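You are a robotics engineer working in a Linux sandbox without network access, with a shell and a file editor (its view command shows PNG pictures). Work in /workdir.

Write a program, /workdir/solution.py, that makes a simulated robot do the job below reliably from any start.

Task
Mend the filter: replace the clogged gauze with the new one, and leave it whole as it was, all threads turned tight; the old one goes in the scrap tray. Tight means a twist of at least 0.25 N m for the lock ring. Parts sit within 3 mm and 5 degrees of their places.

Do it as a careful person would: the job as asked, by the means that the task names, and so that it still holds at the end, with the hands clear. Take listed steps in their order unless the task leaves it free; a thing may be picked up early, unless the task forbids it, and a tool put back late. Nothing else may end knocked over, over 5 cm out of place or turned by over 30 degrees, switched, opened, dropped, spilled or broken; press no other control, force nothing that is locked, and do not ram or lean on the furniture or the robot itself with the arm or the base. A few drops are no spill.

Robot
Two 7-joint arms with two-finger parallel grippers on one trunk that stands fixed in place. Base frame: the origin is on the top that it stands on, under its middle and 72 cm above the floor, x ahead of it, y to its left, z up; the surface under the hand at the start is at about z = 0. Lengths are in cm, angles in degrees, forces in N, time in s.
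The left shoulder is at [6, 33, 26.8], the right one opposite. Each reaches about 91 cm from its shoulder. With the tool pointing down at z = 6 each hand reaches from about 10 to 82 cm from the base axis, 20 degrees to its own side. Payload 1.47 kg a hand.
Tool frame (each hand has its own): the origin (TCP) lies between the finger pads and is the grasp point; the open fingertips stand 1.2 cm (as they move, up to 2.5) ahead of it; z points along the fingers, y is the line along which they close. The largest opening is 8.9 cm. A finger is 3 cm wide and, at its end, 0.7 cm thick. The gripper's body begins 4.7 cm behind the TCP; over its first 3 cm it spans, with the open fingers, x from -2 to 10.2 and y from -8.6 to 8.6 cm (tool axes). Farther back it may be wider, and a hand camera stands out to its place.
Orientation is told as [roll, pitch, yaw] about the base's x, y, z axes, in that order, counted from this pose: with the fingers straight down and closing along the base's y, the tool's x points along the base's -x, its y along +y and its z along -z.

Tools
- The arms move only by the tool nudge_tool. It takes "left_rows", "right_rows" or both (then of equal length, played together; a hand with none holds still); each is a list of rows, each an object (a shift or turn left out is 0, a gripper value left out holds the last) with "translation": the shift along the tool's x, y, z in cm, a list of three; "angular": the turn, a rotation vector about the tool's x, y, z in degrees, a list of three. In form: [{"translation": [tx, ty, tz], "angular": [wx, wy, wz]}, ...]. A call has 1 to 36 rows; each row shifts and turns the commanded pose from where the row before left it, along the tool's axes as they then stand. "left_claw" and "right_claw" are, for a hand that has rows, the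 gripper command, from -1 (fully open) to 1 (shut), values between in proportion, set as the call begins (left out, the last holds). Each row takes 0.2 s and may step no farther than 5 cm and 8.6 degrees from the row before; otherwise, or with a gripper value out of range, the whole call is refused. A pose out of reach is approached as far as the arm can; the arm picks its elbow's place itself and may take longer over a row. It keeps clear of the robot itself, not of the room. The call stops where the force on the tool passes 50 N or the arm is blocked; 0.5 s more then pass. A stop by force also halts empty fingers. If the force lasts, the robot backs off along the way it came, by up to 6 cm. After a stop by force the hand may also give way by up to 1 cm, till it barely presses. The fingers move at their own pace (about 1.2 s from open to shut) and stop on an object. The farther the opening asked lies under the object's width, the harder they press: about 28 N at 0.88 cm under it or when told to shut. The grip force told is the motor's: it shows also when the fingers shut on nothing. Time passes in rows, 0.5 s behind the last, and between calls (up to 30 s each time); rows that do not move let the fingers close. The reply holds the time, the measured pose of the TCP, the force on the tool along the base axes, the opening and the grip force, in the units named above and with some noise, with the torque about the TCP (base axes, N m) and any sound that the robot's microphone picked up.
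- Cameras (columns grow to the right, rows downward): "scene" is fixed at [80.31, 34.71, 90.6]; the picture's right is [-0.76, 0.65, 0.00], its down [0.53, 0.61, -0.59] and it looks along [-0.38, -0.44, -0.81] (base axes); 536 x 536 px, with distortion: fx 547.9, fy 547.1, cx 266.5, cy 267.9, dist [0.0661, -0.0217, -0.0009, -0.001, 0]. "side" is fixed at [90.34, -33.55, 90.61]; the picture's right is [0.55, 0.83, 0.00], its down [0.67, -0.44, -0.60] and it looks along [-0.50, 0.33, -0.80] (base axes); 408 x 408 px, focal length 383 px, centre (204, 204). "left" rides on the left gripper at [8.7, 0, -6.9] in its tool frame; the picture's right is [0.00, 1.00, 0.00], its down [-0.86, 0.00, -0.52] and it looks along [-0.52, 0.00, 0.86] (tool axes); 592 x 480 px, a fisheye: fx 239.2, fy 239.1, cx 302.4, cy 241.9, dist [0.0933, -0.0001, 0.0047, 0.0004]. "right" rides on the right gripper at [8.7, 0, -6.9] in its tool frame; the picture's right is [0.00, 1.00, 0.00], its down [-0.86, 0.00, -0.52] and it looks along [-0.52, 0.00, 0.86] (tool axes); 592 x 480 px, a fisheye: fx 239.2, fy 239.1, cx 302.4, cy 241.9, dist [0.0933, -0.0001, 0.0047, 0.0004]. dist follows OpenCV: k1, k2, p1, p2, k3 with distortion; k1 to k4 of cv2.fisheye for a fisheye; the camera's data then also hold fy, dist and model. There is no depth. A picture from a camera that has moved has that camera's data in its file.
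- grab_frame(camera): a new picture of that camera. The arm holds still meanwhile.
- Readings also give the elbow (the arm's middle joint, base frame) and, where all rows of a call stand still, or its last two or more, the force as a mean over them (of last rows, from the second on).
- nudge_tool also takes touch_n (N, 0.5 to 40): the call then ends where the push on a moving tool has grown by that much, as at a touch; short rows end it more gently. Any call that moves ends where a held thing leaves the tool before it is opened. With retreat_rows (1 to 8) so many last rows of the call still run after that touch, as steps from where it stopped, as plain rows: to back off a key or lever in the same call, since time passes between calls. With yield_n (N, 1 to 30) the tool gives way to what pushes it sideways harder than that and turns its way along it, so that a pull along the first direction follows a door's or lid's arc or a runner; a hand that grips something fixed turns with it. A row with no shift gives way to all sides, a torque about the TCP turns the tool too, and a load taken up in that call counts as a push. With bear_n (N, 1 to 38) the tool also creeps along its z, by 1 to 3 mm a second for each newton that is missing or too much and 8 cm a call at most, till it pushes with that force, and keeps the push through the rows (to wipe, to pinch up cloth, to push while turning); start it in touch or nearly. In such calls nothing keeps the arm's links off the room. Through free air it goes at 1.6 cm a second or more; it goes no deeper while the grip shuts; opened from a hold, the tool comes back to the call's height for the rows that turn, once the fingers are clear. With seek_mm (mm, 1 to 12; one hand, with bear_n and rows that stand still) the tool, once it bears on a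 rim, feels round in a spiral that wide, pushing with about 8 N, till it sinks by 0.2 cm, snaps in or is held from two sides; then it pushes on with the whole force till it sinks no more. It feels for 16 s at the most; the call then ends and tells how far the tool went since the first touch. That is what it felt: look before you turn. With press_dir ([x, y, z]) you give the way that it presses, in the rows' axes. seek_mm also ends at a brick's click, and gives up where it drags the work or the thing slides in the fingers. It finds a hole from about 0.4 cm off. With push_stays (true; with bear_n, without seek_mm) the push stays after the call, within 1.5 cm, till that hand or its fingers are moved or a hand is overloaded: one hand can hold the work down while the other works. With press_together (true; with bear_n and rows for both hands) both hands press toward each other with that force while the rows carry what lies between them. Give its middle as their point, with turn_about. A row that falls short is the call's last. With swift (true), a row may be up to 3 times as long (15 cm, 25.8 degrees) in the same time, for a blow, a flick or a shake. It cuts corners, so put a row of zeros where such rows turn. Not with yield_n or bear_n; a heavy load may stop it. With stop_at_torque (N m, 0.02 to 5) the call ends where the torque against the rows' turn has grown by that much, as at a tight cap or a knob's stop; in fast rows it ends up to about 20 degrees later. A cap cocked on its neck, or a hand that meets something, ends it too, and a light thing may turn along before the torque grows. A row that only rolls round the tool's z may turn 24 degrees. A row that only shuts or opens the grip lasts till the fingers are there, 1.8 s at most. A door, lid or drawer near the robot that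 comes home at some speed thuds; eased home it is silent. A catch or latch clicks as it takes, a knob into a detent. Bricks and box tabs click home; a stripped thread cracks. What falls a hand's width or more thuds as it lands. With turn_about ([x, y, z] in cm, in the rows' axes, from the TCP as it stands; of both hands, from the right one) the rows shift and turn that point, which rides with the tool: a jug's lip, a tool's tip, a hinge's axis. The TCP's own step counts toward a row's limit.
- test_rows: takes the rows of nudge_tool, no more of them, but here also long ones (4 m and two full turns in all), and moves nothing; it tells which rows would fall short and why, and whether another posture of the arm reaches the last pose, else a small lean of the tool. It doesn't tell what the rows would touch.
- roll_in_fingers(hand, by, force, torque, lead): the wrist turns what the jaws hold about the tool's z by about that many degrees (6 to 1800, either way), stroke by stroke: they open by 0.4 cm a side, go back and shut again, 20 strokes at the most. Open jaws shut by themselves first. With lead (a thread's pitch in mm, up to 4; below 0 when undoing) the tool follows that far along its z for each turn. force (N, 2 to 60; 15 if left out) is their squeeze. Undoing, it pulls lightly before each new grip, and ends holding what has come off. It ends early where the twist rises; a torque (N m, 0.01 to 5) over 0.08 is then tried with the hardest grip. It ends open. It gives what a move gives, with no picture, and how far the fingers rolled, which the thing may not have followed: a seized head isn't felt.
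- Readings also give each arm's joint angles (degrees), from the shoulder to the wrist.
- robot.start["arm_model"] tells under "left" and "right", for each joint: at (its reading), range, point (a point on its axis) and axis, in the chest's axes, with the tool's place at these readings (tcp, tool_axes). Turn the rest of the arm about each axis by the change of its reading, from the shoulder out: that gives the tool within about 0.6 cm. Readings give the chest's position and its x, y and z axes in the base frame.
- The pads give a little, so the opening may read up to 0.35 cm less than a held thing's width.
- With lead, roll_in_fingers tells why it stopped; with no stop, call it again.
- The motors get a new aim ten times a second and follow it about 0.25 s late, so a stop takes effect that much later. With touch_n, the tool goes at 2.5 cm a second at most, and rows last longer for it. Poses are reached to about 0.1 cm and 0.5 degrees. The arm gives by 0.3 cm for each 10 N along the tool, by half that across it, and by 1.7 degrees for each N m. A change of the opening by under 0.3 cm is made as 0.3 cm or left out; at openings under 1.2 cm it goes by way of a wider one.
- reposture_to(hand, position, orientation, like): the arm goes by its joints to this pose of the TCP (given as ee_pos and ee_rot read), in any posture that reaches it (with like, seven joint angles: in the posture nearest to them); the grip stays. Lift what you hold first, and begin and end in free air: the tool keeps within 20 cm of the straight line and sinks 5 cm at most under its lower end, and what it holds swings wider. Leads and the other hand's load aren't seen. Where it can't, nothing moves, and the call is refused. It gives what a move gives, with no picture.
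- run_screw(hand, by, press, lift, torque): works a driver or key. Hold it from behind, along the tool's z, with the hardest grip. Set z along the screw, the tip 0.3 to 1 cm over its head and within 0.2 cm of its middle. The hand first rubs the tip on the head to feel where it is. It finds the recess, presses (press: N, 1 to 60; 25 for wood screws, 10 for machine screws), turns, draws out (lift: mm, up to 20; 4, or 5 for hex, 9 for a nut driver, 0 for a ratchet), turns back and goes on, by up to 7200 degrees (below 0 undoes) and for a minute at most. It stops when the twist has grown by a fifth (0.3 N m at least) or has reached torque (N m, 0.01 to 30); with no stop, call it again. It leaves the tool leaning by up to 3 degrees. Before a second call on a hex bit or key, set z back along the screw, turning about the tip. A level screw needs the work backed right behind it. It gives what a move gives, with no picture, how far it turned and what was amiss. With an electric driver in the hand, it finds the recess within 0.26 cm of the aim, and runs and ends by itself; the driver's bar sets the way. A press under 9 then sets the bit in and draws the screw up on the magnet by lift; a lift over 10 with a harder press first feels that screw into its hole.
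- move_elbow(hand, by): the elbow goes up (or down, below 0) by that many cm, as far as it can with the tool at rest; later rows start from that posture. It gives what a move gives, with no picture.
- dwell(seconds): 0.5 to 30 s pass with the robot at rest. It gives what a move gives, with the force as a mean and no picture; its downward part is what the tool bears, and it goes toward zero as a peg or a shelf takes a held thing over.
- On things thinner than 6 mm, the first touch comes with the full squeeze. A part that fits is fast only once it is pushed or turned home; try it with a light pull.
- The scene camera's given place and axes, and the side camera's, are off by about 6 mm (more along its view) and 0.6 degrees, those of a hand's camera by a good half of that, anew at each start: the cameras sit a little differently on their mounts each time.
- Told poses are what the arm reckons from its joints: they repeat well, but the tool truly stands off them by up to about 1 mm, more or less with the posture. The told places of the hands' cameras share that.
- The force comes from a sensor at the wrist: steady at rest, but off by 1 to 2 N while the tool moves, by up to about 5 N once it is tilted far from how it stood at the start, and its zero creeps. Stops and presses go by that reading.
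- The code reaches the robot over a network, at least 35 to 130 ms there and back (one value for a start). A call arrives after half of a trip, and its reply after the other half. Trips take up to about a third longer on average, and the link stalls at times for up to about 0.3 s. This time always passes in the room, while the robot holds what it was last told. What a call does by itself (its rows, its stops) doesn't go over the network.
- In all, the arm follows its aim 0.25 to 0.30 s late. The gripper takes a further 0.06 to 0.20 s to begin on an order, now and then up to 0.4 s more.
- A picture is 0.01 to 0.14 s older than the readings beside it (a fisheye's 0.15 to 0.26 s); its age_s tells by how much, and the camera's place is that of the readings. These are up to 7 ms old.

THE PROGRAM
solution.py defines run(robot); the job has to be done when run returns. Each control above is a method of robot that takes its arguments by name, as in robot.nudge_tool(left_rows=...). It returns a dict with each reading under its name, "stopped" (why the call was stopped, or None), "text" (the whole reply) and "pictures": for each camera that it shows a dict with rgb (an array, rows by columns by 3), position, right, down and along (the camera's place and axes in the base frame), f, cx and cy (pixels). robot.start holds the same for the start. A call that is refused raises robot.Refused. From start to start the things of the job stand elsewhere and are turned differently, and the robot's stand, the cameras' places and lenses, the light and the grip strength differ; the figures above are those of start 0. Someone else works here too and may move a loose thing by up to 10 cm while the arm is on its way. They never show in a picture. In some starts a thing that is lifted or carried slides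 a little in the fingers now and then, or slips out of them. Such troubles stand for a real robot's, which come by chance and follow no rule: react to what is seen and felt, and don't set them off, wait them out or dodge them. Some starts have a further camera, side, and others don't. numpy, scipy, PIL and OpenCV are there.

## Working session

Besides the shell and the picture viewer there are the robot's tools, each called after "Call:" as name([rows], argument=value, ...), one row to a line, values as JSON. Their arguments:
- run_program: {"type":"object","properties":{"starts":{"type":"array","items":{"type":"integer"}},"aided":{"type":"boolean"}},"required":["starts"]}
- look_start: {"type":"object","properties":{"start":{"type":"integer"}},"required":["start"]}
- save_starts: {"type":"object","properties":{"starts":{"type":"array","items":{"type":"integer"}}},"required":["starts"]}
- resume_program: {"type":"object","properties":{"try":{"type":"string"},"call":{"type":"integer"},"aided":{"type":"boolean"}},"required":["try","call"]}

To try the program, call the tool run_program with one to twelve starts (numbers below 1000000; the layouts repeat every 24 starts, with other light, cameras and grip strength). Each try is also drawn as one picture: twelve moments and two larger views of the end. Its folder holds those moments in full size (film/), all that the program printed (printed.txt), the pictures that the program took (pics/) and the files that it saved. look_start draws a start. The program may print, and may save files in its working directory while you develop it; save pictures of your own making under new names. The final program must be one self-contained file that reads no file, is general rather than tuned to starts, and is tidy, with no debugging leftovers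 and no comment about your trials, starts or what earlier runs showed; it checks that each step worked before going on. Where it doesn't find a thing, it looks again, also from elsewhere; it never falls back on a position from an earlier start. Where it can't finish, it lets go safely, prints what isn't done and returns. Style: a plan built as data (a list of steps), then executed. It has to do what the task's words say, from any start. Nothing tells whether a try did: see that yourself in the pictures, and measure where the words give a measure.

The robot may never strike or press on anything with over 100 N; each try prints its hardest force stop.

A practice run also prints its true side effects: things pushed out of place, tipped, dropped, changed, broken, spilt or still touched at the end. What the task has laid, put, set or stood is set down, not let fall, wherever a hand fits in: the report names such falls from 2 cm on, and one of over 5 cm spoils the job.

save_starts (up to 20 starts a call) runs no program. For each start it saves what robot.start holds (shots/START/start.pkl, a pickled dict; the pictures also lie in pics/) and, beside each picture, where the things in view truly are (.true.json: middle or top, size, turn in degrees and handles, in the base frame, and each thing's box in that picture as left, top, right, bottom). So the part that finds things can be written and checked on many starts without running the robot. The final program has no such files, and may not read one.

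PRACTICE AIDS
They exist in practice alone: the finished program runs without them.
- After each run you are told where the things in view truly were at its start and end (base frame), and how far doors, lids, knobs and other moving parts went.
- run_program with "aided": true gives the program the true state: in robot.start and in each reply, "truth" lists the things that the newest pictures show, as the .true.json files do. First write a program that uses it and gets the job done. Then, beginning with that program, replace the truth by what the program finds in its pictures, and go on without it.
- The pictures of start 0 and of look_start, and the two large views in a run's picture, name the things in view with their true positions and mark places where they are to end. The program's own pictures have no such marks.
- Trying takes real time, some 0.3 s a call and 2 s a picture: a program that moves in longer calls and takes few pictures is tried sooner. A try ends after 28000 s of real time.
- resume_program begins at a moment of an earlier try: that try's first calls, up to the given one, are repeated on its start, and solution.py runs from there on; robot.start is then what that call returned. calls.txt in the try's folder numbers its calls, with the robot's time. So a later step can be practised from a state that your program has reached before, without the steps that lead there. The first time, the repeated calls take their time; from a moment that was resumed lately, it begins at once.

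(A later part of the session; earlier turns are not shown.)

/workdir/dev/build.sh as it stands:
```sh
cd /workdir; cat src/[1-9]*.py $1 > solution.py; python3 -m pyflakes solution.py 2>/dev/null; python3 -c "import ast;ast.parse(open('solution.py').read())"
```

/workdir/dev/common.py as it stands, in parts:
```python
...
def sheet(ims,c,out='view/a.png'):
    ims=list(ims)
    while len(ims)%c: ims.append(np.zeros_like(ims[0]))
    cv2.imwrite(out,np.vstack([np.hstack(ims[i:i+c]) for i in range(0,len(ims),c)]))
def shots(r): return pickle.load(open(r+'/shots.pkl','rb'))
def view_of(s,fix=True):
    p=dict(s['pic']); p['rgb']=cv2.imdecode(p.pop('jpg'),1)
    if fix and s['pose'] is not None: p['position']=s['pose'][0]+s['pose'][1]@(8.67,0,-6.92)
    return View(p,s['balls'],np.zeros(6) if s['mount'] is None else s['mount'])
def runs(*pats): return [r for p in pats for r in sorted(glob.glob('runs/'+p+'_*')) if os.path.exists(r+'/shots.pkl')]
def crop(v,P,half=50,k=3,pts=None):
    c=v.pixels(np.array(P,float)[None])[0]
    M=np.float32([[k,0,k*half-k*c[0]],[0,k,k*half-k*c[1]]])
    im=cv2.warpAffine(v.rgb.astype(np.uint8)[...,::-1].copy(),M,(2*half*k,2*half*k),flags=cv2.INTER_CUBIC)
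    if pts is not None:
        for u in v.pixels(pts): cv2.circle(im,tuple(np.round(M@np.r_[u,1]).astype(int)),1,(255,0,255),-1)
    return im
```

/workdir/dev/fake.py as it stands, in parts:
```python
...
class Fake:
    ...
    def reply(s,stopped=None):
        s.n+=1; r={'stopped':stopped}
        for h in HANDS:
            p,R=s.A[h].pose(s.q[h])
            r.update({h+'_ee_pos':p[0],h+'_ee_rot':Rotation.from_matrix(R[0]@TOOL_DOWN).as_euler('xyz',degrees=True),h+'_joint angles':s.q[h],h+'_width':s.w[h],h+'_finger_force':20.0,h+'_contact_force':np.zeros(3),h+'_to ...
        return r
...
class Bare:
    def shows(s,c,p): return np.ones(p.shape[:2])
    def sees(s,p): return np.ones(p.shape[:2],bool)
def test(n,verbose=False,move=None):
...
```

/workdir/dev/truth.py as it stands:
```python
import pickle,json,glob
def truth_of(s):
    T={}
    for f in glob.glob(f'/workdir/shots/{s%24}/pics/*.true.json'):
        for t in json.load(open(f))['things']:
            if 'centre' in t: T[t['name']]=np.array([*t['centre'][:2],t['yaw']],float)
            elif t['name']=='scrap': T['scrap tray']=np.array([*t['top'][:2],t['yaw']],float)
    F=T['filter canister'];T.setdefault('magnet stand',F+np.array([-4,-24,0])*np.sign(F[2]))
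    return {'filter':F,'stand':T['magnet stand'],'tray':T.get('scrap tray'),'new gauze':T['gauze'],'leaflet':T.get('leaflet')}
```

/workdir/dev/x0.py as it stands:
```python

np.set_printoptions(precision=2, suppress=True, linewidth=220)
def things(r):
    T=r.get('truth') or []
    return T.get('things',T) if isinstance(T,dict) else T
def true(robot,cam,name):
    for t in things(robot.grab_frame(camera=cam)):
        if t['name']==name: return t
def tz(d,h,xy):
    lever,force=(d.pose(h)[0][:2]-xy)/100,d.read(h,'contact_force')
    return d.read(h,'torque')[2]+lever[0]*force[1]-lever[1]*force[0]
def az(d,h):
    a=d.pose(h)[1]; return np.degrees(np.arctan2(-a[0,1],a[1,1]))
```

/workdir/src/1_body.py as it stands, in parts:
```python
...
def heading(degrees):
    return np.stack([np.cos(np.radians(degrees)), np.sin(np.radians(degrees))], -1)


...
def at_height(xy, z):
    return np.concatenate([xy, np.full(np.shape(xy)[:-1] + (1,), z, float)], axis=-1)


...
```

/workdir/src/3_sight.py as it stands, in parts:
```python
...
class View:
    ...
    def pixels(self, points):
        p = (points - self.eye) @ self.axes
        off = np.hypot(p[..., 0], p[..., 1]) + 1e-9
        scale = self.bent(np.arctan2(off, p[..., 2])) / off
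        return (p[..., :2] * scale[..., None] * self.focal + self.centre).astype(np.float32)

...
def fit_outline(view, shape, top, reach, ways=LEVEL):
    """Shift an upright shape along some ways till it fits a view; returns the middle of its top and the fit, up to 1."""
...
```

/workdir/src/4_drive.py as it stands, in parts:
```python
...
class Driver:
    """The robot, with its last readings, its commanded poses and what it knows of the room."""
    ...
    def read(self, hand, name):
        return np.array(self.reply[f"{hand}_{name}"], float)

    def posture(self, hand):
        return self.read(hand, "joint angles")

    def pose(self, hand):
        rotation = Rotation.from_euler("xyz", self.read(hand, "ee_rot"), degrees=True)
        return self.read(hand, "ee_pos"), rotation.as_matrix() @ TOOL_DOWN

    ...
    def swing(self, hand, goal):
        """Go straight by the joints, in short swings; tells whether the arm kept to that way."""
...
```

View /workdir/runs/047_start2/film.png

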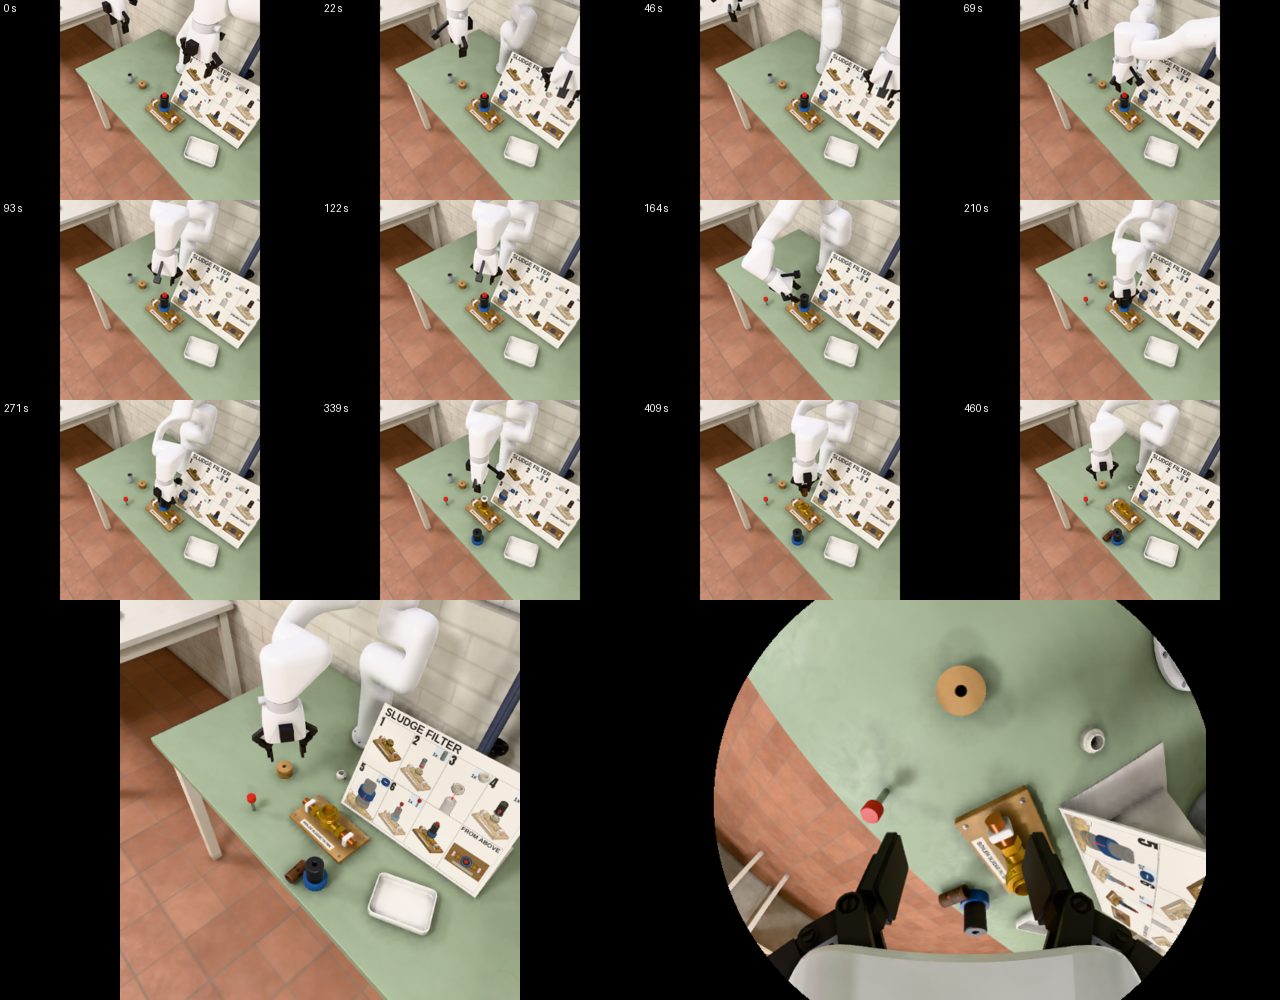

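```bash
cd /workdir; sed -n 28,53p runs/047_start9/log.txt | cut -c1-200; sed -n 156,168p runs/047_start0/calls.txt; grep -n -B6 -A3 "left the tool" runs/042_start64/log.txt | cut -c1-200; sed -n 160,172p runs/042_start64/calls.txt
cat > /tmp/q.py <<'E'
exec(open('dev/common.py').read())
ims=[]
for r in runs('047'):
    for s in shots(r):
        if s['kind']=='dropped':
            t=[t for t in s['truth'] if t['name']=={'magnet rod':'magnet rod','canister':'filter canister','flow baffle':'flow baffle','clogged gauze':'clogged gauze','new gauze':'gauze'}[s['part']]]
            if t: ims.append(crop(view_of(s),t[0]['centre'],60,2))
print(len(ims)); sheet(ims,6)
E
python3 /tmp/q.py
```

```text
#110 t190 STEP run the lock ring off
   took left option -180.0 slack 1.8 [51. 24.  3. 83. -1. 73. 54.] strain 7
#115 t199 measure filter canister expected [ 41.03 -15.07] 15.2 true [ 41.  -15.   15.2   0. ] error [ 0.05 -0.05] found [ 41.05 -15.05] score 0.42
#124 t213 stroke 60 10.82 None [55. 31. -2. 94.  1. 54. 83.]
#130 t223 stroke 60 10.83 None [55. 31. -2. 94.  1. 54. 83.]
#136 t232 stroke 60 10.87 None [55. 31. -2. 94.  1. 54. 83.]
#142 t241 stroke 60 10.91 None [55. 31. -1. 95.  1. 54. 83.]
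#148 t251 stroke 60 10.93 None [54. 31. -1. 94.  0. 55. 83.]
#156 t262 stroke 60 10.98 None [54. 31. -1. 94.  0. 55. 84.]
#162 t272 stroke 60 11.0 None [54. 31. -1. 95. -0. 54. 84.]
   #163 nudge_tool stopped in row 2 (left hand): the held thing left the tool; the commanded pose is now the measured one
#168 t280 stroke 60 11.03 None [54. 31. -0. 95. -0. 55. 84.]
#174 t289 stroke 60 11.04 None [54. 31. -0. 94. -0. 55. 84.]
#180 t298 stroke 60 11.06 None [54. 31.  0. 95. -0. 55. 84.]
#186 t307 stroke 60 11.09 None [53. 31.  0. 95. -0. 55. 84.]
#196 t320 stroke 60 11.13 None [54. 31.  0. 94. -1. 55. 84.]
#204 t331 stroke 60 11.19 None [53. 31.  1. 94. -0. 55. 84.]
#210 t340 stroke 60 11.2 None [53. 31.  1. 95. -0. 55. 84.]
#216 t349 stroke 60 11.21 None [53. 31.  1. 94. -1. 55. 84.]
#222 t358 stroke 60 11.27 None [53. 31.  1. 94. -1. 55. 84.]
#228 t367 stroke 60 11.3 None [53. 31.  1. 94. -1. 55. 84.]
#236 t378 stroke 60 11.32 None [53. 31.  1. 94. -1. 55. 85.]
#242 t387 stroke 60 11.35 None [53. 31.  1. 94. -1. 55. 85.]
#250 t398 stroke 60 11.37 None [52. 31.  2. 94. -1. 55. 84.]
#256 t406 stroke 60 11.38 None [53. 31.  1. 94. -1. 55. 85.]
#259 t411 STEP set the canister and ring aside
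156 288.1 s grab_frame
157 289.2 s nudge_tool
158 290.3 s nudge_tool
159 291.4 s dwell
160 293.8 s nudge_tool
161 294.7 s nudge_tool
162 295.8 s dwell
163 297.4 s nudge_tool
164 300.9 s nudge_tool
165 302.9 s nudge_tool
166 304.5 s nudge_tool
167 307.0 s nudge_tool
168 308.0 s nudge_tool
36-#149 t266 stroke 300 11.38 None [  16.   -4.   11.  142.    1.   42. -154.]
37-#155 t282 stroke 300 11.37 None [  15.   -4.   12.  142.    1.   42. -154.]
38-#158 t287 STEP set the canister and ring aside
39-#158 t287 hold right canister 0.0
40-   took right option 0.0 slack 5.1 [  27.   -7.   -3.  122.   -0.   65. -156.] strain 6
41-#162 t290 measure filter canister expected [ 41.05 -15.01] 15.2 true [ 41.1 -15.   15.2   0. ] error [-0.09 -0.03] found [ 41.01 -15.03] score 0.46
42:   #171 nudge_tool stopped in row 8 (right hand): the held thing left the tool; the commanded pose is now the measured one
43-#173 t308 STEP run the lock ring off
44-#173 t308 STEP set the canister and ring aside
45-   no room right ('canister',)
--
62-#297 t519 measure filter canister expected [ 41.05 -15.01] 15.2 true [ 40.9 -15.   15.2   0. ] error [0.01 0.07] found [ 40.91 -14.93] score 0.45
63-#310 t540 STEP run the lock ring off
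64-   took right option -150.0 slack 4.3 [ 34. -15.  -7. 130.  -2.  65.  -1.] strain 16
65-#314 t546 measure filter canister expected [ 41.05 -15.01] 15.2 true [ 41.  -15.   15.2   0. ] error [0.09 0.05] found [ 41.09 -14.95] score 0.46
66-#323 t565 stroke 300 11.37 None [  31.   -4.   -4.  142.   -0.   42. -153.]
67-#329 t582 stroke 300 11.3 None [  25.   -4.    3.  142.   -0.   42. -153.]
68:   #331 nudge_tool stopped in row 24 (right hand): the held thing left the tool; the commanded pose is now the measured one
69-#335 t598 stroke 300 11.38 None [  20.   -4.    7.  142.    1.   42. -153.]
70-#341 t614 stroke 300 11.38 None [  18.   -4.   10.  142.    1.   42. -153.]
71-#347 t630 stroke 300 11.37 None [  16.   -4.   11.  142.    1.   42. -154.]
160 289.4 s reposture_to
161 290.4 s dwell
162 290.5 s grab_frame
163 291.6 s nudge_tool
164 292.5 s nudge_tool
165 293.6 s dwell
166 295.9 s nudge_tool
167 296.7 s nudge_tool
168 297.7 s dwell
169 299.3 s nudge_tool
170 302.4 s nudge_tool
171 304.2 s nudge_tool
172 305.8 s nudge_tool
18
```

View /workdir/view/a.png

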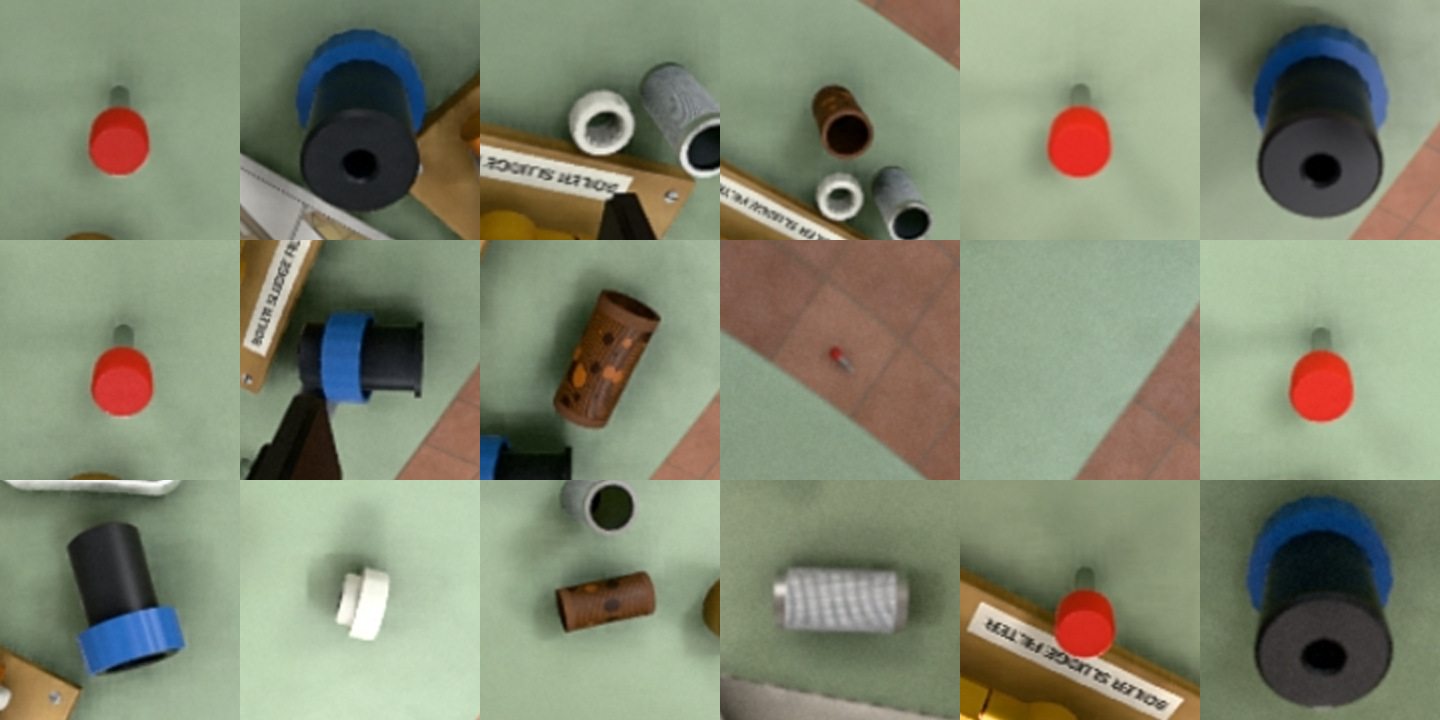

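```bash
cd /workdir; grep -h "inhand" runs/047_start{0,6,24}/log.txt | awk '{print $3,$4,$(NF-2),$NF}' | sort | uniq -c; grep -n "ways" src/*.py
cat > /tmp/x1.py <<'E'

def run(robot):
    d=Driver(robot); h='right'; arm=d.arms[h]
    q=d.posture(h)
    for j in (0,6):
      for k,a in enumerate((1,2,4,8,16,32,45)):
        q=d.posture(h); q[j]+=a*(1 if k%2 else -1); t=d.reply['t']; p0=d.pose(h)[0]
        d.swing(h,q); print(j,a,'%.2f s'%(d.reply['t']-t),'%.1f cm'%np.linalg.norm(d.pose(h)[0]-p0))
E
cat dev/x0.py /tmp/x1.py > /tmp/x.py; sh dev/build.sh /tmp/x.py
```

```text
      1 canister lean 4.28 22.1
      1 canister lean 4.28 22.2
      1 canister lean 4.28 22.3
      1 canister lean 4.28 22.8
      1 canister lean 4.3 22.3
      1 canister lean 4.3 23.0
      2 clogged gauze 2.87 27.6
      1 clogged gauze 2.88 22.6
      1 flow baffle 3.11 21.8
      1 flow baffle 3.11 21.9
      1 flow baffle 3.12 22.5
      1 flow baffle 3.12 22.8
      1 flow baffle 3.13 27.3
      1 flow baffle 3.13 28.1
      1 magnet rod 2.34 21.5
      1 magnet rod 2.36 24.9
      1 magnet rod 2.36 26.8
      1 new gauze 2.84 27.3
src/2_room.py:2:# ---------------------------------------------------------------- the room and ways through it
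src/3_sight.py:253:def fit_outline(view, shape, top, reach, ways=LEVEL):
src/3_sight.py:254:    """Shift an upright shape along some ways till it fits a view; returns the middle of its top and the fit, up to 1."""
src/3_sight.py:256:        tops = top + np.array(list(product(np.arange(-span, span + 1e-6, step), repeat=len(ways)))) @ ways
```

Call:
resume_program(try="047_start2", call=60, aided=true)

```text
start 2: the program ran to its end; ended at 130 s after 15 calls; force stops 0; side effects: none; picture: runs/048_start2/film.png
truly, at the start (base frame, cm): gauze middle [39.8, -47.0, 2.9], turned -76.0 degrees; filter canister middle [41.0, -15.0, 11.3], turned 90.0 degrees; magnet rod middle [41.0, -15.0, 13.9], turned 90.0 degrees; lock ring middle [41.0, -15.0, 7.3], turned 90.0 degrees; scrap top [42.7, 12.5, 0.4], turned 117.0 degrees; magnet stand middle [37.0, -39.0, 1.5], turned 90.0 degrees; leaflet middle [20.9, 0.8, 13.3], turned 95.0 degrees; scrap tray middle [42.7, 12.5, 1.3], turned 117.0 degrees
truly, at the end (base frame, cm): gauze middle [39.8, -47.0, 2.9], turned -76.0 degrees; filter canister middle [41.0, -15.0, 11.3], turned 90.0 degrees; magnet rod middle [41.0, -15.0, 13.9], turned 90.0 degrees; lock ring middle [41.0, -15.0, 7.3], turned 90.0 degrees; scrap top [42.7, 12.5, 0.4], turned 117.0 degrees; magnet stand middle [37.0, -39.0, 1.5], turned 90.0 degrees; leaflet middle [20.9, 0.8, 13.3], turned 95.0 degrees
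0 1 0.90 s 0.7 cm
0 2 1.00 s 1.4 cm
0 4 1.00 s 2.7 cm
0 8 1.00 s 5.6 cm
0 16 1.30 s 11.0 cm
0 32 2.30 s 21.7 cm
0 45 2.70 s 30.3 cm
6 1 1.80 s 0.1 cm
6 2 0.90 s 0.0 cm
6 4 0.90 s 0.0 cm
6 8 1.00 s 0.1 cm
6 16 1.20 s 0.0 cm
6 32 1.50 s 0.1 cm
6 45 1.70 s 0.1 cm
```

```bash
cd /workdir; cat > dev/f5.py <<'E'
import sys
args=sys.argv[1:]; sys.argv=['x']
exec(open('/workdir/dev/fake.py').read().split("if __name__")[0])
_travel=Driver.travel; _swing=Driver.swing; P=[]
def swing(s,hand,goal):
    P.extend(s.arms[hand].pose(np.linspace(s.posture(hand),goal,20))[0]); return _swing(s,hand,goal)
def travel(s,hand,goal):
    P.clear(); r=_travel(s,hand,goal)
    if s.load[hand] and P:
        p=np.array(P); e=np.minimum(p[:,:2]-s.room.table[0],s.room.table[1]-p[:,:2]).min(1)
        print('[e %.0f %.0f %.0f z %.0f %.0f %.0f]'%(e[0],e.min(),e[-1],p[0,2],p[:,2].max(),p[-1,2]),end='')
    return r
Driver.travel=travel; Driver.swing=swing
for n in args: test(int(n))
E
(python3 dev/f5.py 0 2 1 3 4 > /tmp/a.txt 2>&1 &  python3 dev/f5.py 7 12 14 17 22 > /tmp/b.txt 2>&1; wait); cut -c1-260 /tmp/a.txt /tmp/b.txt
```

```text
[e 20 18 25 z 26 27 16][e 16 5 5 z 24 24 17][e 19 12 12 z 23 23 11][e 20 13 14 z 22 22 15][e 11 11 22 z 15 22 22][e 13 13 22 z 11 23 23][e 7 7 18 z 17 24 24][e 24 17 19 z 16 26 26]The filter is mended.
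0 | | | r4.2 r2.6* | r3.2 | r4.4 | r4.5 r4.1 | r4.6 r2.5 | r4.9 r7.3 | r2.0 r3.1 | r4.0 r2.7 | r3.4 r4.4 | r4.4 | r2.8 | r2.6* r4.1 | swings 37 14s
[e 19 18 22 z 26 26 16][e 15 10 10 z 24 24 17][e 17 7 7 z 23 23 11][e 19 15 16 z 22 22 15][e 20 16 18 z 15 22 22][e 9 9 21 z 11 23 23][e 12 12 23 z 17 24 24][e 23 17 18 z 16 26 26]The filter is mended.
2 | | | r7.1 r3.0 | r4.3 | r5.5 | r5.3 r4.4 | r5.7 r3.0 | r5.8 r7.9 | r3.7 r7.6 | r3.5 r5.7 | r3.9 r3.7 | r5.5 | r2.8 | r3.6 r7.1 | swings 39 14s
[e 18 18 20 z 26 26 16][e 14 14 30 z 24 27 17][e 20 20 28 z 23 30 11][e 18 18 26 z 22 22 15][e 11 11 27 z 15 22 22][e 26 20 20 z 11 34 23][e 34 21 21 z 17 24 24][e 22 16 16 z 16 27 26]The filter is mended.
1 | | | r2.5 r4.8 | r2.0* | l2.7 | l3.0 l3.0 | l2.5 l3.0 | L20 r4.2 r2.4* | L45 l1.2* l3.7 | l3.0 l2.5 | l3.0 l2.5 | l2.7 | l2.3 | l2.5* l3.1 | swings 73 20s
[e 21 19 27 z 26 26 16][e 25 11 11 z 24 26 17][e 23 23 35 z 23 23 11][e 21 18 26 z 22 27 15][e 12 3 19 z 15 22 22][e 34 23 23 z 11 23 23][e 7 6 25 z 17 34 24][e 25 19 23 z 16 26 26]The filter is mended.
3 | | | L-25 r10.7 r1.6 | r4.0 | l3.2 | l2.6 l3.9 | l4.5 l2.8 | l4.6 l2.4* | l3.6 l4.5 | l3.6 l4.5 | l3.9 l2.6 | l3.2 | l8.6 | L-25 r1.6 r10.7 | swings 56 15s
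[e 20 18 23 z 26 26 16][e 16 5 5 z 24 24 17][e 18 11 17 z 23 25 11][e 20 15 19 z 22 22 15][e 7 7 22 z 15 22 22][e 19 19 22 z 11 23 23][e 8 8 16 z 17 24 24][e 24 19 19 z 16 26 26]The filter is mended.
4 | | | r2.6 r4.5 | r5.8 | r2.2 | r2.1 r2.9 | r2.4 r3.2 | l1.2* l2.6* | r3.8 r2.6 | r3.2 r2.9 | r3.1 r2.1 | r2.2 | r6.8 | r4.5 r2.6 | swings 62 15s
[e 19 19 25 z 26 26 16][e 22 13 13 z 24 24 17][e 21 11 11 z 23 24 11][e 19 7 9 z 22 22 15][e 22 21 21 z 15 22 22][e 9 9 21 z 11 24 23][e 9 9 22 z 17 24 24][e 23 17 18 z 16 26 26]The filter is mended.
7 | | | l5.2 l4.1 | l3.7 | l2.6 | l3.7 l4.6 | l4.0 l2.5 | L20 l4.5 l1.2 | l0.8 l3.1 | l2.5 l4.0 | l4.6 l3.7 | l2.6 | l2.5 | l2.9 l5.2 | swings 43 16s
[e 20 20 23 z 26 26 16][e 16 5 5 z 24 24 17][e 18 15 34 z 23 39 11][e 20 10 16 z 22 22 15][e 15 14 18 z 15 22 22][e 35 18 18 z 11 26 23][e 8 8 15 z 17 24 24][e 24 18 18 z 16 26 26]The filter is mended.
12 | | | r2.6 r1.7 | r6.3 | r1.1 | r2.5 r3.1 | r2.5 r2.8 | L20 l2.5 l2.4 | r3.3 r2.7 | r2.8 r2.5 | r3.1 r2.5 | r1.1 | r4.6 | r1.7 r2.6 | swings 61 15s
[e 20 20 25 z 26 26 16][e 24 12 12 z 24 26 17][e 22 13 13 z 23 23 11][e 20 4 23 z 22 22 15][e 9 6 17 z 15 22 22][e 11 11 18 z 11 23 23][e 8 7 24 z 17 27 24][e 24 19 19 z 16 26 26]The filter is mended.
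14 | | | l2.4 l2.5 | l2.7 | r2.5 | r3.3 r3.1 | r3.7 r5.1 | L20 l2.9 l2.3 | L20 r2.0 r3.4 | r2.7 r2.7 | r3.1 r3.3 | r2.5 | r2.7 | l2.3 l2.4 | swings 67 17s
[e 20 20 30 z 26 29 16][e 15 15 30 z 24 26 17][e 17 17 26 z 23 23 11][e 19 14 14 z 22 31 15][e 14 14 23 z 15 22 22][e 28 17 17 z 11 23 23][e 34 15 15 z 17 25 24][e 24 24 29 z 16 28 26]The filter is mended.
17 | | | L55 l4.9 l0.8** | l3.5* | r2.7 | r3.1 r3.8 | r3.1 r3.8 | l1.4* l3.2 | L20 l2.0 l4.2 | r3.8 r3.1 | r3.8 r3.1 | r2.7 | r3.4* | L55 l0.8** l4.9 | swings 79 20s
[e 19 19 22 z 26 26 16][e 15 4 4 z 24 24 17][e 17 17 29 z 23 33 11][e 19 9 10 z 22 22 15][e 5 5 17 z 15 22 22][e 31 17 17 z 11 23 23][e 7 7 14 z 17 24 24][e 23 17 17 z 16 26 26]The filter is mended.
22 | | | r2.6 r1.7 | r6.2 | r1.2 | r2.5 r3.1 | r2.5 r2.6 | L20 l2.4 l2.4* | r6.8 r2.7 | r2.6 r2.5 | r3.1 r2.5 | r1.2 | r4.6 | r1.7 r2.6 | swings 56 15s
```

```bash
cd /workdir; cat > /tmp/q.py <<'E'
exec(open('dev/common.py').read())
for r in runs('047','042'):
    out=[]
    for s in shots(r):
        t=[t for t in s['truth'] if t['name']=='clogged gauze' and t['centre'][2]<3.5 and t['centre'][2]>0]
        if t and len(out)<3:
            v=view_of(s); c=np.array(t[0]['centre'],float)
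            pts=c+np.random.default_rng(0).uniform(-0.8,0.8,(1,60,3))
            if v.sees(pts).mean()<0.9: continue
            tone=cv2.remap(v.tone,v.pixels(pts),None,cv2.INTER_LINEAR)[0]
            out.append((s['camera'][:2],np.percentile(tone,(15,85),axis=0).T.ravel()))
    print(r,*out)
E
python3 /tmp/q.py
```

```text
runs/047_start0 ('ri', array([-0.59, -0.45,  0.06,  0.54, -2.77, -0.95])) ('ri', array([-0.62, -0.47,  0.12,  0.5 , -2.9 , -0.94])) ('sc', array([-0.65, -0.31,  0.44,  1.18, -1.5 , -1.09]))
runs/047_start2
runs/047_start24 ('ri', array([-0.66, -0.51,  0.16,  0.95, -1.33, -0.72])) ('ri', array([-0.64, -0.48,  0.12,  0.87, -1.32, -0.72])) ('sc', array([-0.6 , -0.49,  0.14,  0.59, -1.13, -0.72]))
runs/047_start48
runs/047_start6 ('ri', array([-0.54, -0.41,  0.06,  0.49, -1.2 , -0.91])) ('ri', array([-0.54, -0.42,  0.07,  0.49, -1.21, -0.92])) ('le', array([-0.54, -0.4 , -0.02,  0.35, -1.25, -0.93]))
runs/047_start9
runs/042_start56 ('ri', array([-0.6 , -0.53,  0.13,  0.36, -2.58, -2.31])) ('le', array([-0.66, -0.63,  0.8 ,  1.01, -1.33, -1.14]))
runs/042_start58 ('ri', array([-0.77, -0.5 ,  0.05,  0.46, -2.69, -1.19])) ('ri', array([-0.7 , -0.65,  0.72,  0.92, -1.55, -1.28])) ('ri', array([-0.66, -0.62,  0.48,  0.58, -1.47, -1.13]))
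runs/042_start59 ('le', array([-0.69, -0.5 ,  0.13,  0.61, -2.88, -1.08]))
runs/042_start61 ('le', array([-0.24,  0.08, -0.68, -0.17, -3.35, -2.34])) ('ri', array([-0.68, -0.6 ,  0.2 ,  0.44, -1.66, -1.2 ])) ('ri', array([-0.66, -0.57,  0.19,  0.46, -1.64, -1.18]))
runs/042_start64
runs/042_start66 ('le', array([-0.7 , -0.53,  0.02,  0.68, -2.81, -1.05])) ('le', array([-0.73, -0.63,  0.74,  1.03, -1.58, -1.13])) ('le', array([-0.73, -0.66,  0.73,  0.94, -1.63, -1.22]))
runs/042_start67 ('ri', array([-0.53, -0.39, -0.08,  0.22, -2.9 , -2.52]))
runs/042_start68 ('le', array([-0.54, -0.47,  0.34,  0.46, -2.66, -2.46])) ('le', array([-0.67, -0.6 ,  0.64,  0.91, -1.81, -1.18]))
runs/042_start70 ('le', array([-0.43, -0.37,  0.23,  0.38, -2.39, -2.2 ])) ('ri', array([-0.66, -0.59,  0.84,  1.12, -1.64, -1.19])) ('ri', array([-0.67, -0.6 ,  0.85,  1.1 , -1.65, -1.21]))
runs/042_start71 ('le', array([-0.42, -0.35,  0.19,  0.32, -2.74, -2.52])) ('ri', array([-0.67, -0.58,  0.53,  0.79, -1.53, -1.29])) ('ri', array([-0.68, -0.6 ,  0.54,  0.85, -1.62, -1.33]))
runs/042_start73 ('ri', array([-0.54, -0.44,  0.47,  0.71, -2.64, -2.33])) ('le', array([-0.67, -0.62,  0.65,  0.9 , -1.58, -1.32])) ('le', array([-0.68, -0.61,  0.71,  0.87, -1.56, -1.35]))
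```

```bash
cd /workdir; cat > /tmp/q.py <<'E'
exec(open('dev/common.py').read())
import collections
R=collections.defaultdict(list)
UPPER={'gauze':('baffle',13.9),'baffle':('canister',15.2),'canister':('knob',16.9),None:('gauze',12.8),'stand':('knob',6.6)}
for r in runs('042','034'):
    for s in shots(r):
        if s['kind']=='measure' and s['place'] in('filter','stand') and s['found'] is not None:
            v=view_of(s); reach=0.72 if s['place']=='filter' else 3.0
            if s['shape']: R['true',s['place'],s['shape']].append(fit_outline(v,s['shape'],at_height(s['xy'],s['top']),reach)[1])
            if s['shape'] in UPPER:
                sh,z=UPPER[s['shape']]; R['false',s['place'],sh].append(fit_outline(v,sh,at_height(s['xy'],z),reach)[1])
for k in sorted(R): print(k,len(R[k]),np.percentile(R[k],(0,5,50,95,100)))
E
python3 /tmp/q.py
```

```text
Traceback (most recent call last):
  File "/tmp/q.py", line 9, in <module>
    if s['shape']: R['true',s['place'],s['shape']].append(fit_outline(v,s['shape'],at_height(s['xy'],s['top']),reach)[1])
                                                          ~~~~~~~~~~~^^^^^^^^^^^^^^^^^^^^^^^^^^^^^^^^^^^^^^^^^^^^^^^^
  File "<string>", line 601, in fit_outline
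KeyError: 'cup'
```

```bash
cd /workdir; sed -i "s/if s\['shape'\]: R/if s['shape']=='cup': s['shape']=None\n            if s['shape']: R/" /tmp/q.py; python3 /tmp/q.py
```

```text
('false', 'filter', 'baffle') 58 [0.11 0.26 0.32 0.44 0.56]
('false', 'filter', 'canister') 56 [0.12 0.13 0.21 0.27 0.27]
('false', 'filter', 'gauze') 18 [0.09 0.11 0.24 0.3  0.32]
('false', 'filter', 'knob') 151 [0.11 0.12 0.14 0.18 0.23]
('false', 'stand', 'knob') 24 [0.1  0.11 0.12 0.15 0.16]
('true', 'filter', 'baffle') 56 [0.36 0.41 0.46 0.51 0.53]
('true', 'filter', 'canister') 151 [0.34 0.39 0.45 0.49 0.57]
('true', 'filter', 'gauze') 58 [0.21 0.29 0.47 0.54 0.59]
('true', 'filter', 'knob') 38 [0.36 0.37 0.41 0.43 0.46]
('true', 'stand', 'knob') 41 [0.36 0.36 0.46 0.48 0.5 ]
('true', 'stand', 'stand') 24 [0.44 0.45 0.5  0.53 0.53]
```

```bash
cd /workdir; cat > /tmp/q.py <<'E'
exec(open('dev/common.py').read())
import collections
R=collections.defaultdict(list)
ST=[(None,8.2),('gauze',12.8),('baffle',13.9),('canister',15.2),('knob',16.9)]
def side(v,c,top,r,z0,z1):
    f=np.degrees(np.arctan2(*(v.eye-top)[1::-1])); a=f+np.arange(-50,51,10.)
    pts=np.array([at_height(top[:2]+r*heading(a),top[2]+z) for z in np.linspace(z0,z1,5)])
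    return v.shows(c,pts).mean()
for r in runs('042','047','040'):
    for s in shots(r):
        if s['kind']=='measure' and s['place']=='filter':
            v=view_of(s); k=[x[0] for x in ST].index(s['shape'])
            if s['shape'] and (s['true'] is None or abs(s['true'][2]-s['top'])>0.4 or np.linalg.norm(s['true'][:2]-s['xy'])>1): continue
            f=lambda k: fit_outline(v,ST[k][0],at_height(s['xy'],ST[k][1]),0.36)
            if k>0:
                R['true',ST[k][0]].append(f(k)[1])
                if k>1: R['truediff',ST[k][0]].append(f(k)[1]-f(k-1)[1])
            if k<4:
                R['false',ST[k+1][0]].append(f(k+1)[1])
                if k>0: R['falsediff',ST[k+1][0]].append(f(k+1)[1]-f(k)[1])
            if k in (1,2): R['white',ST[k][0]].append(side(v,'white',f(2)[0],1.51,-0.2,-0.9))
for k in sorted(R): print(k,len(R[k]),np.percentile(R[k],(0,5,50,95,100)))
E
python3 /tmp/q.py
```

```text
('false', 'baffle') 35 [0.26 0.26 0.32 0.39 0.43]
('false', 'canister') 38 [0.03 0.05 0.21 0.26 0.28]
('false', 'gauze') 11 [0.04 0.04 0.07 0.15 0.19]
('false', 'knob') 106 [0.1  0.11 0.14 0.17 0.18]
('falsediff', 'baffle') 35 [-0.23 -0.22 -0.15 -0.09 -0.06]
('falsediff', 'canister') 38 [-0.44 -0.42 -0.25 -0.17 -0.16]
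('falsediff', 'knob') 106 [-0.38 -0.36 -0.32 -0.27 -0.24]
('true', 'baffle') 38 [0.36 0.42 0.47 0.5  0.51]
('true', 'canister') 106 [0.38 0.42 0.46 0.49 0.51]
('true', 'gauze') 35 [0.42 0.43 0.47 0.53 0.55]
('true', 'knob') 28 [0.36 0.37 0.41 0.43 0.46]
('truediff', 'baffle') 38 [0.04 0.11 0.16 0.21 0.23]
('truediff', 'canister') 106 [0.23 0.28 0.33 0.37 0.39]
('truediff', 'knob') 28 [0.06 0.07 0.1  0.15 0.15]
('white', 'baffle') 38 [0.06 0.17 0.85 0.99 1.  ]
('white', 'gauze') 35 [0.   0.   0.   0.77 0.81]
```

```bash
cd /workdir; grep -h beneath runs/04[0-7]*/log.txt | awk '{print $4,$5}' | sort | uniq -c | awk '{printf "%s %s x%s; ",$2,$3,$1}'; cp -r src src_v2
```

```text
baffle 0.35 x1; baffle 0.37 x1; baffle 0.38 x2; baffle 0.4 x2; baffle 0.41 x1; baffle 0.42 x1; baffle 0.43 x2; baffle 0.44 x1; baffle 0.45 x1; baffle 0.47 x1; baffle 0.48 x3; baffle 0.49 x1; baffle 0.5 x1; gauze 0.44 x2; gauze 0.45 x5; gauze 0.46 x3; gauze 0.47 x2; gauze 0.48 x1; gauze 0.49 x1; gauze 0.5 x3; gauze 0.51 x1; 
```

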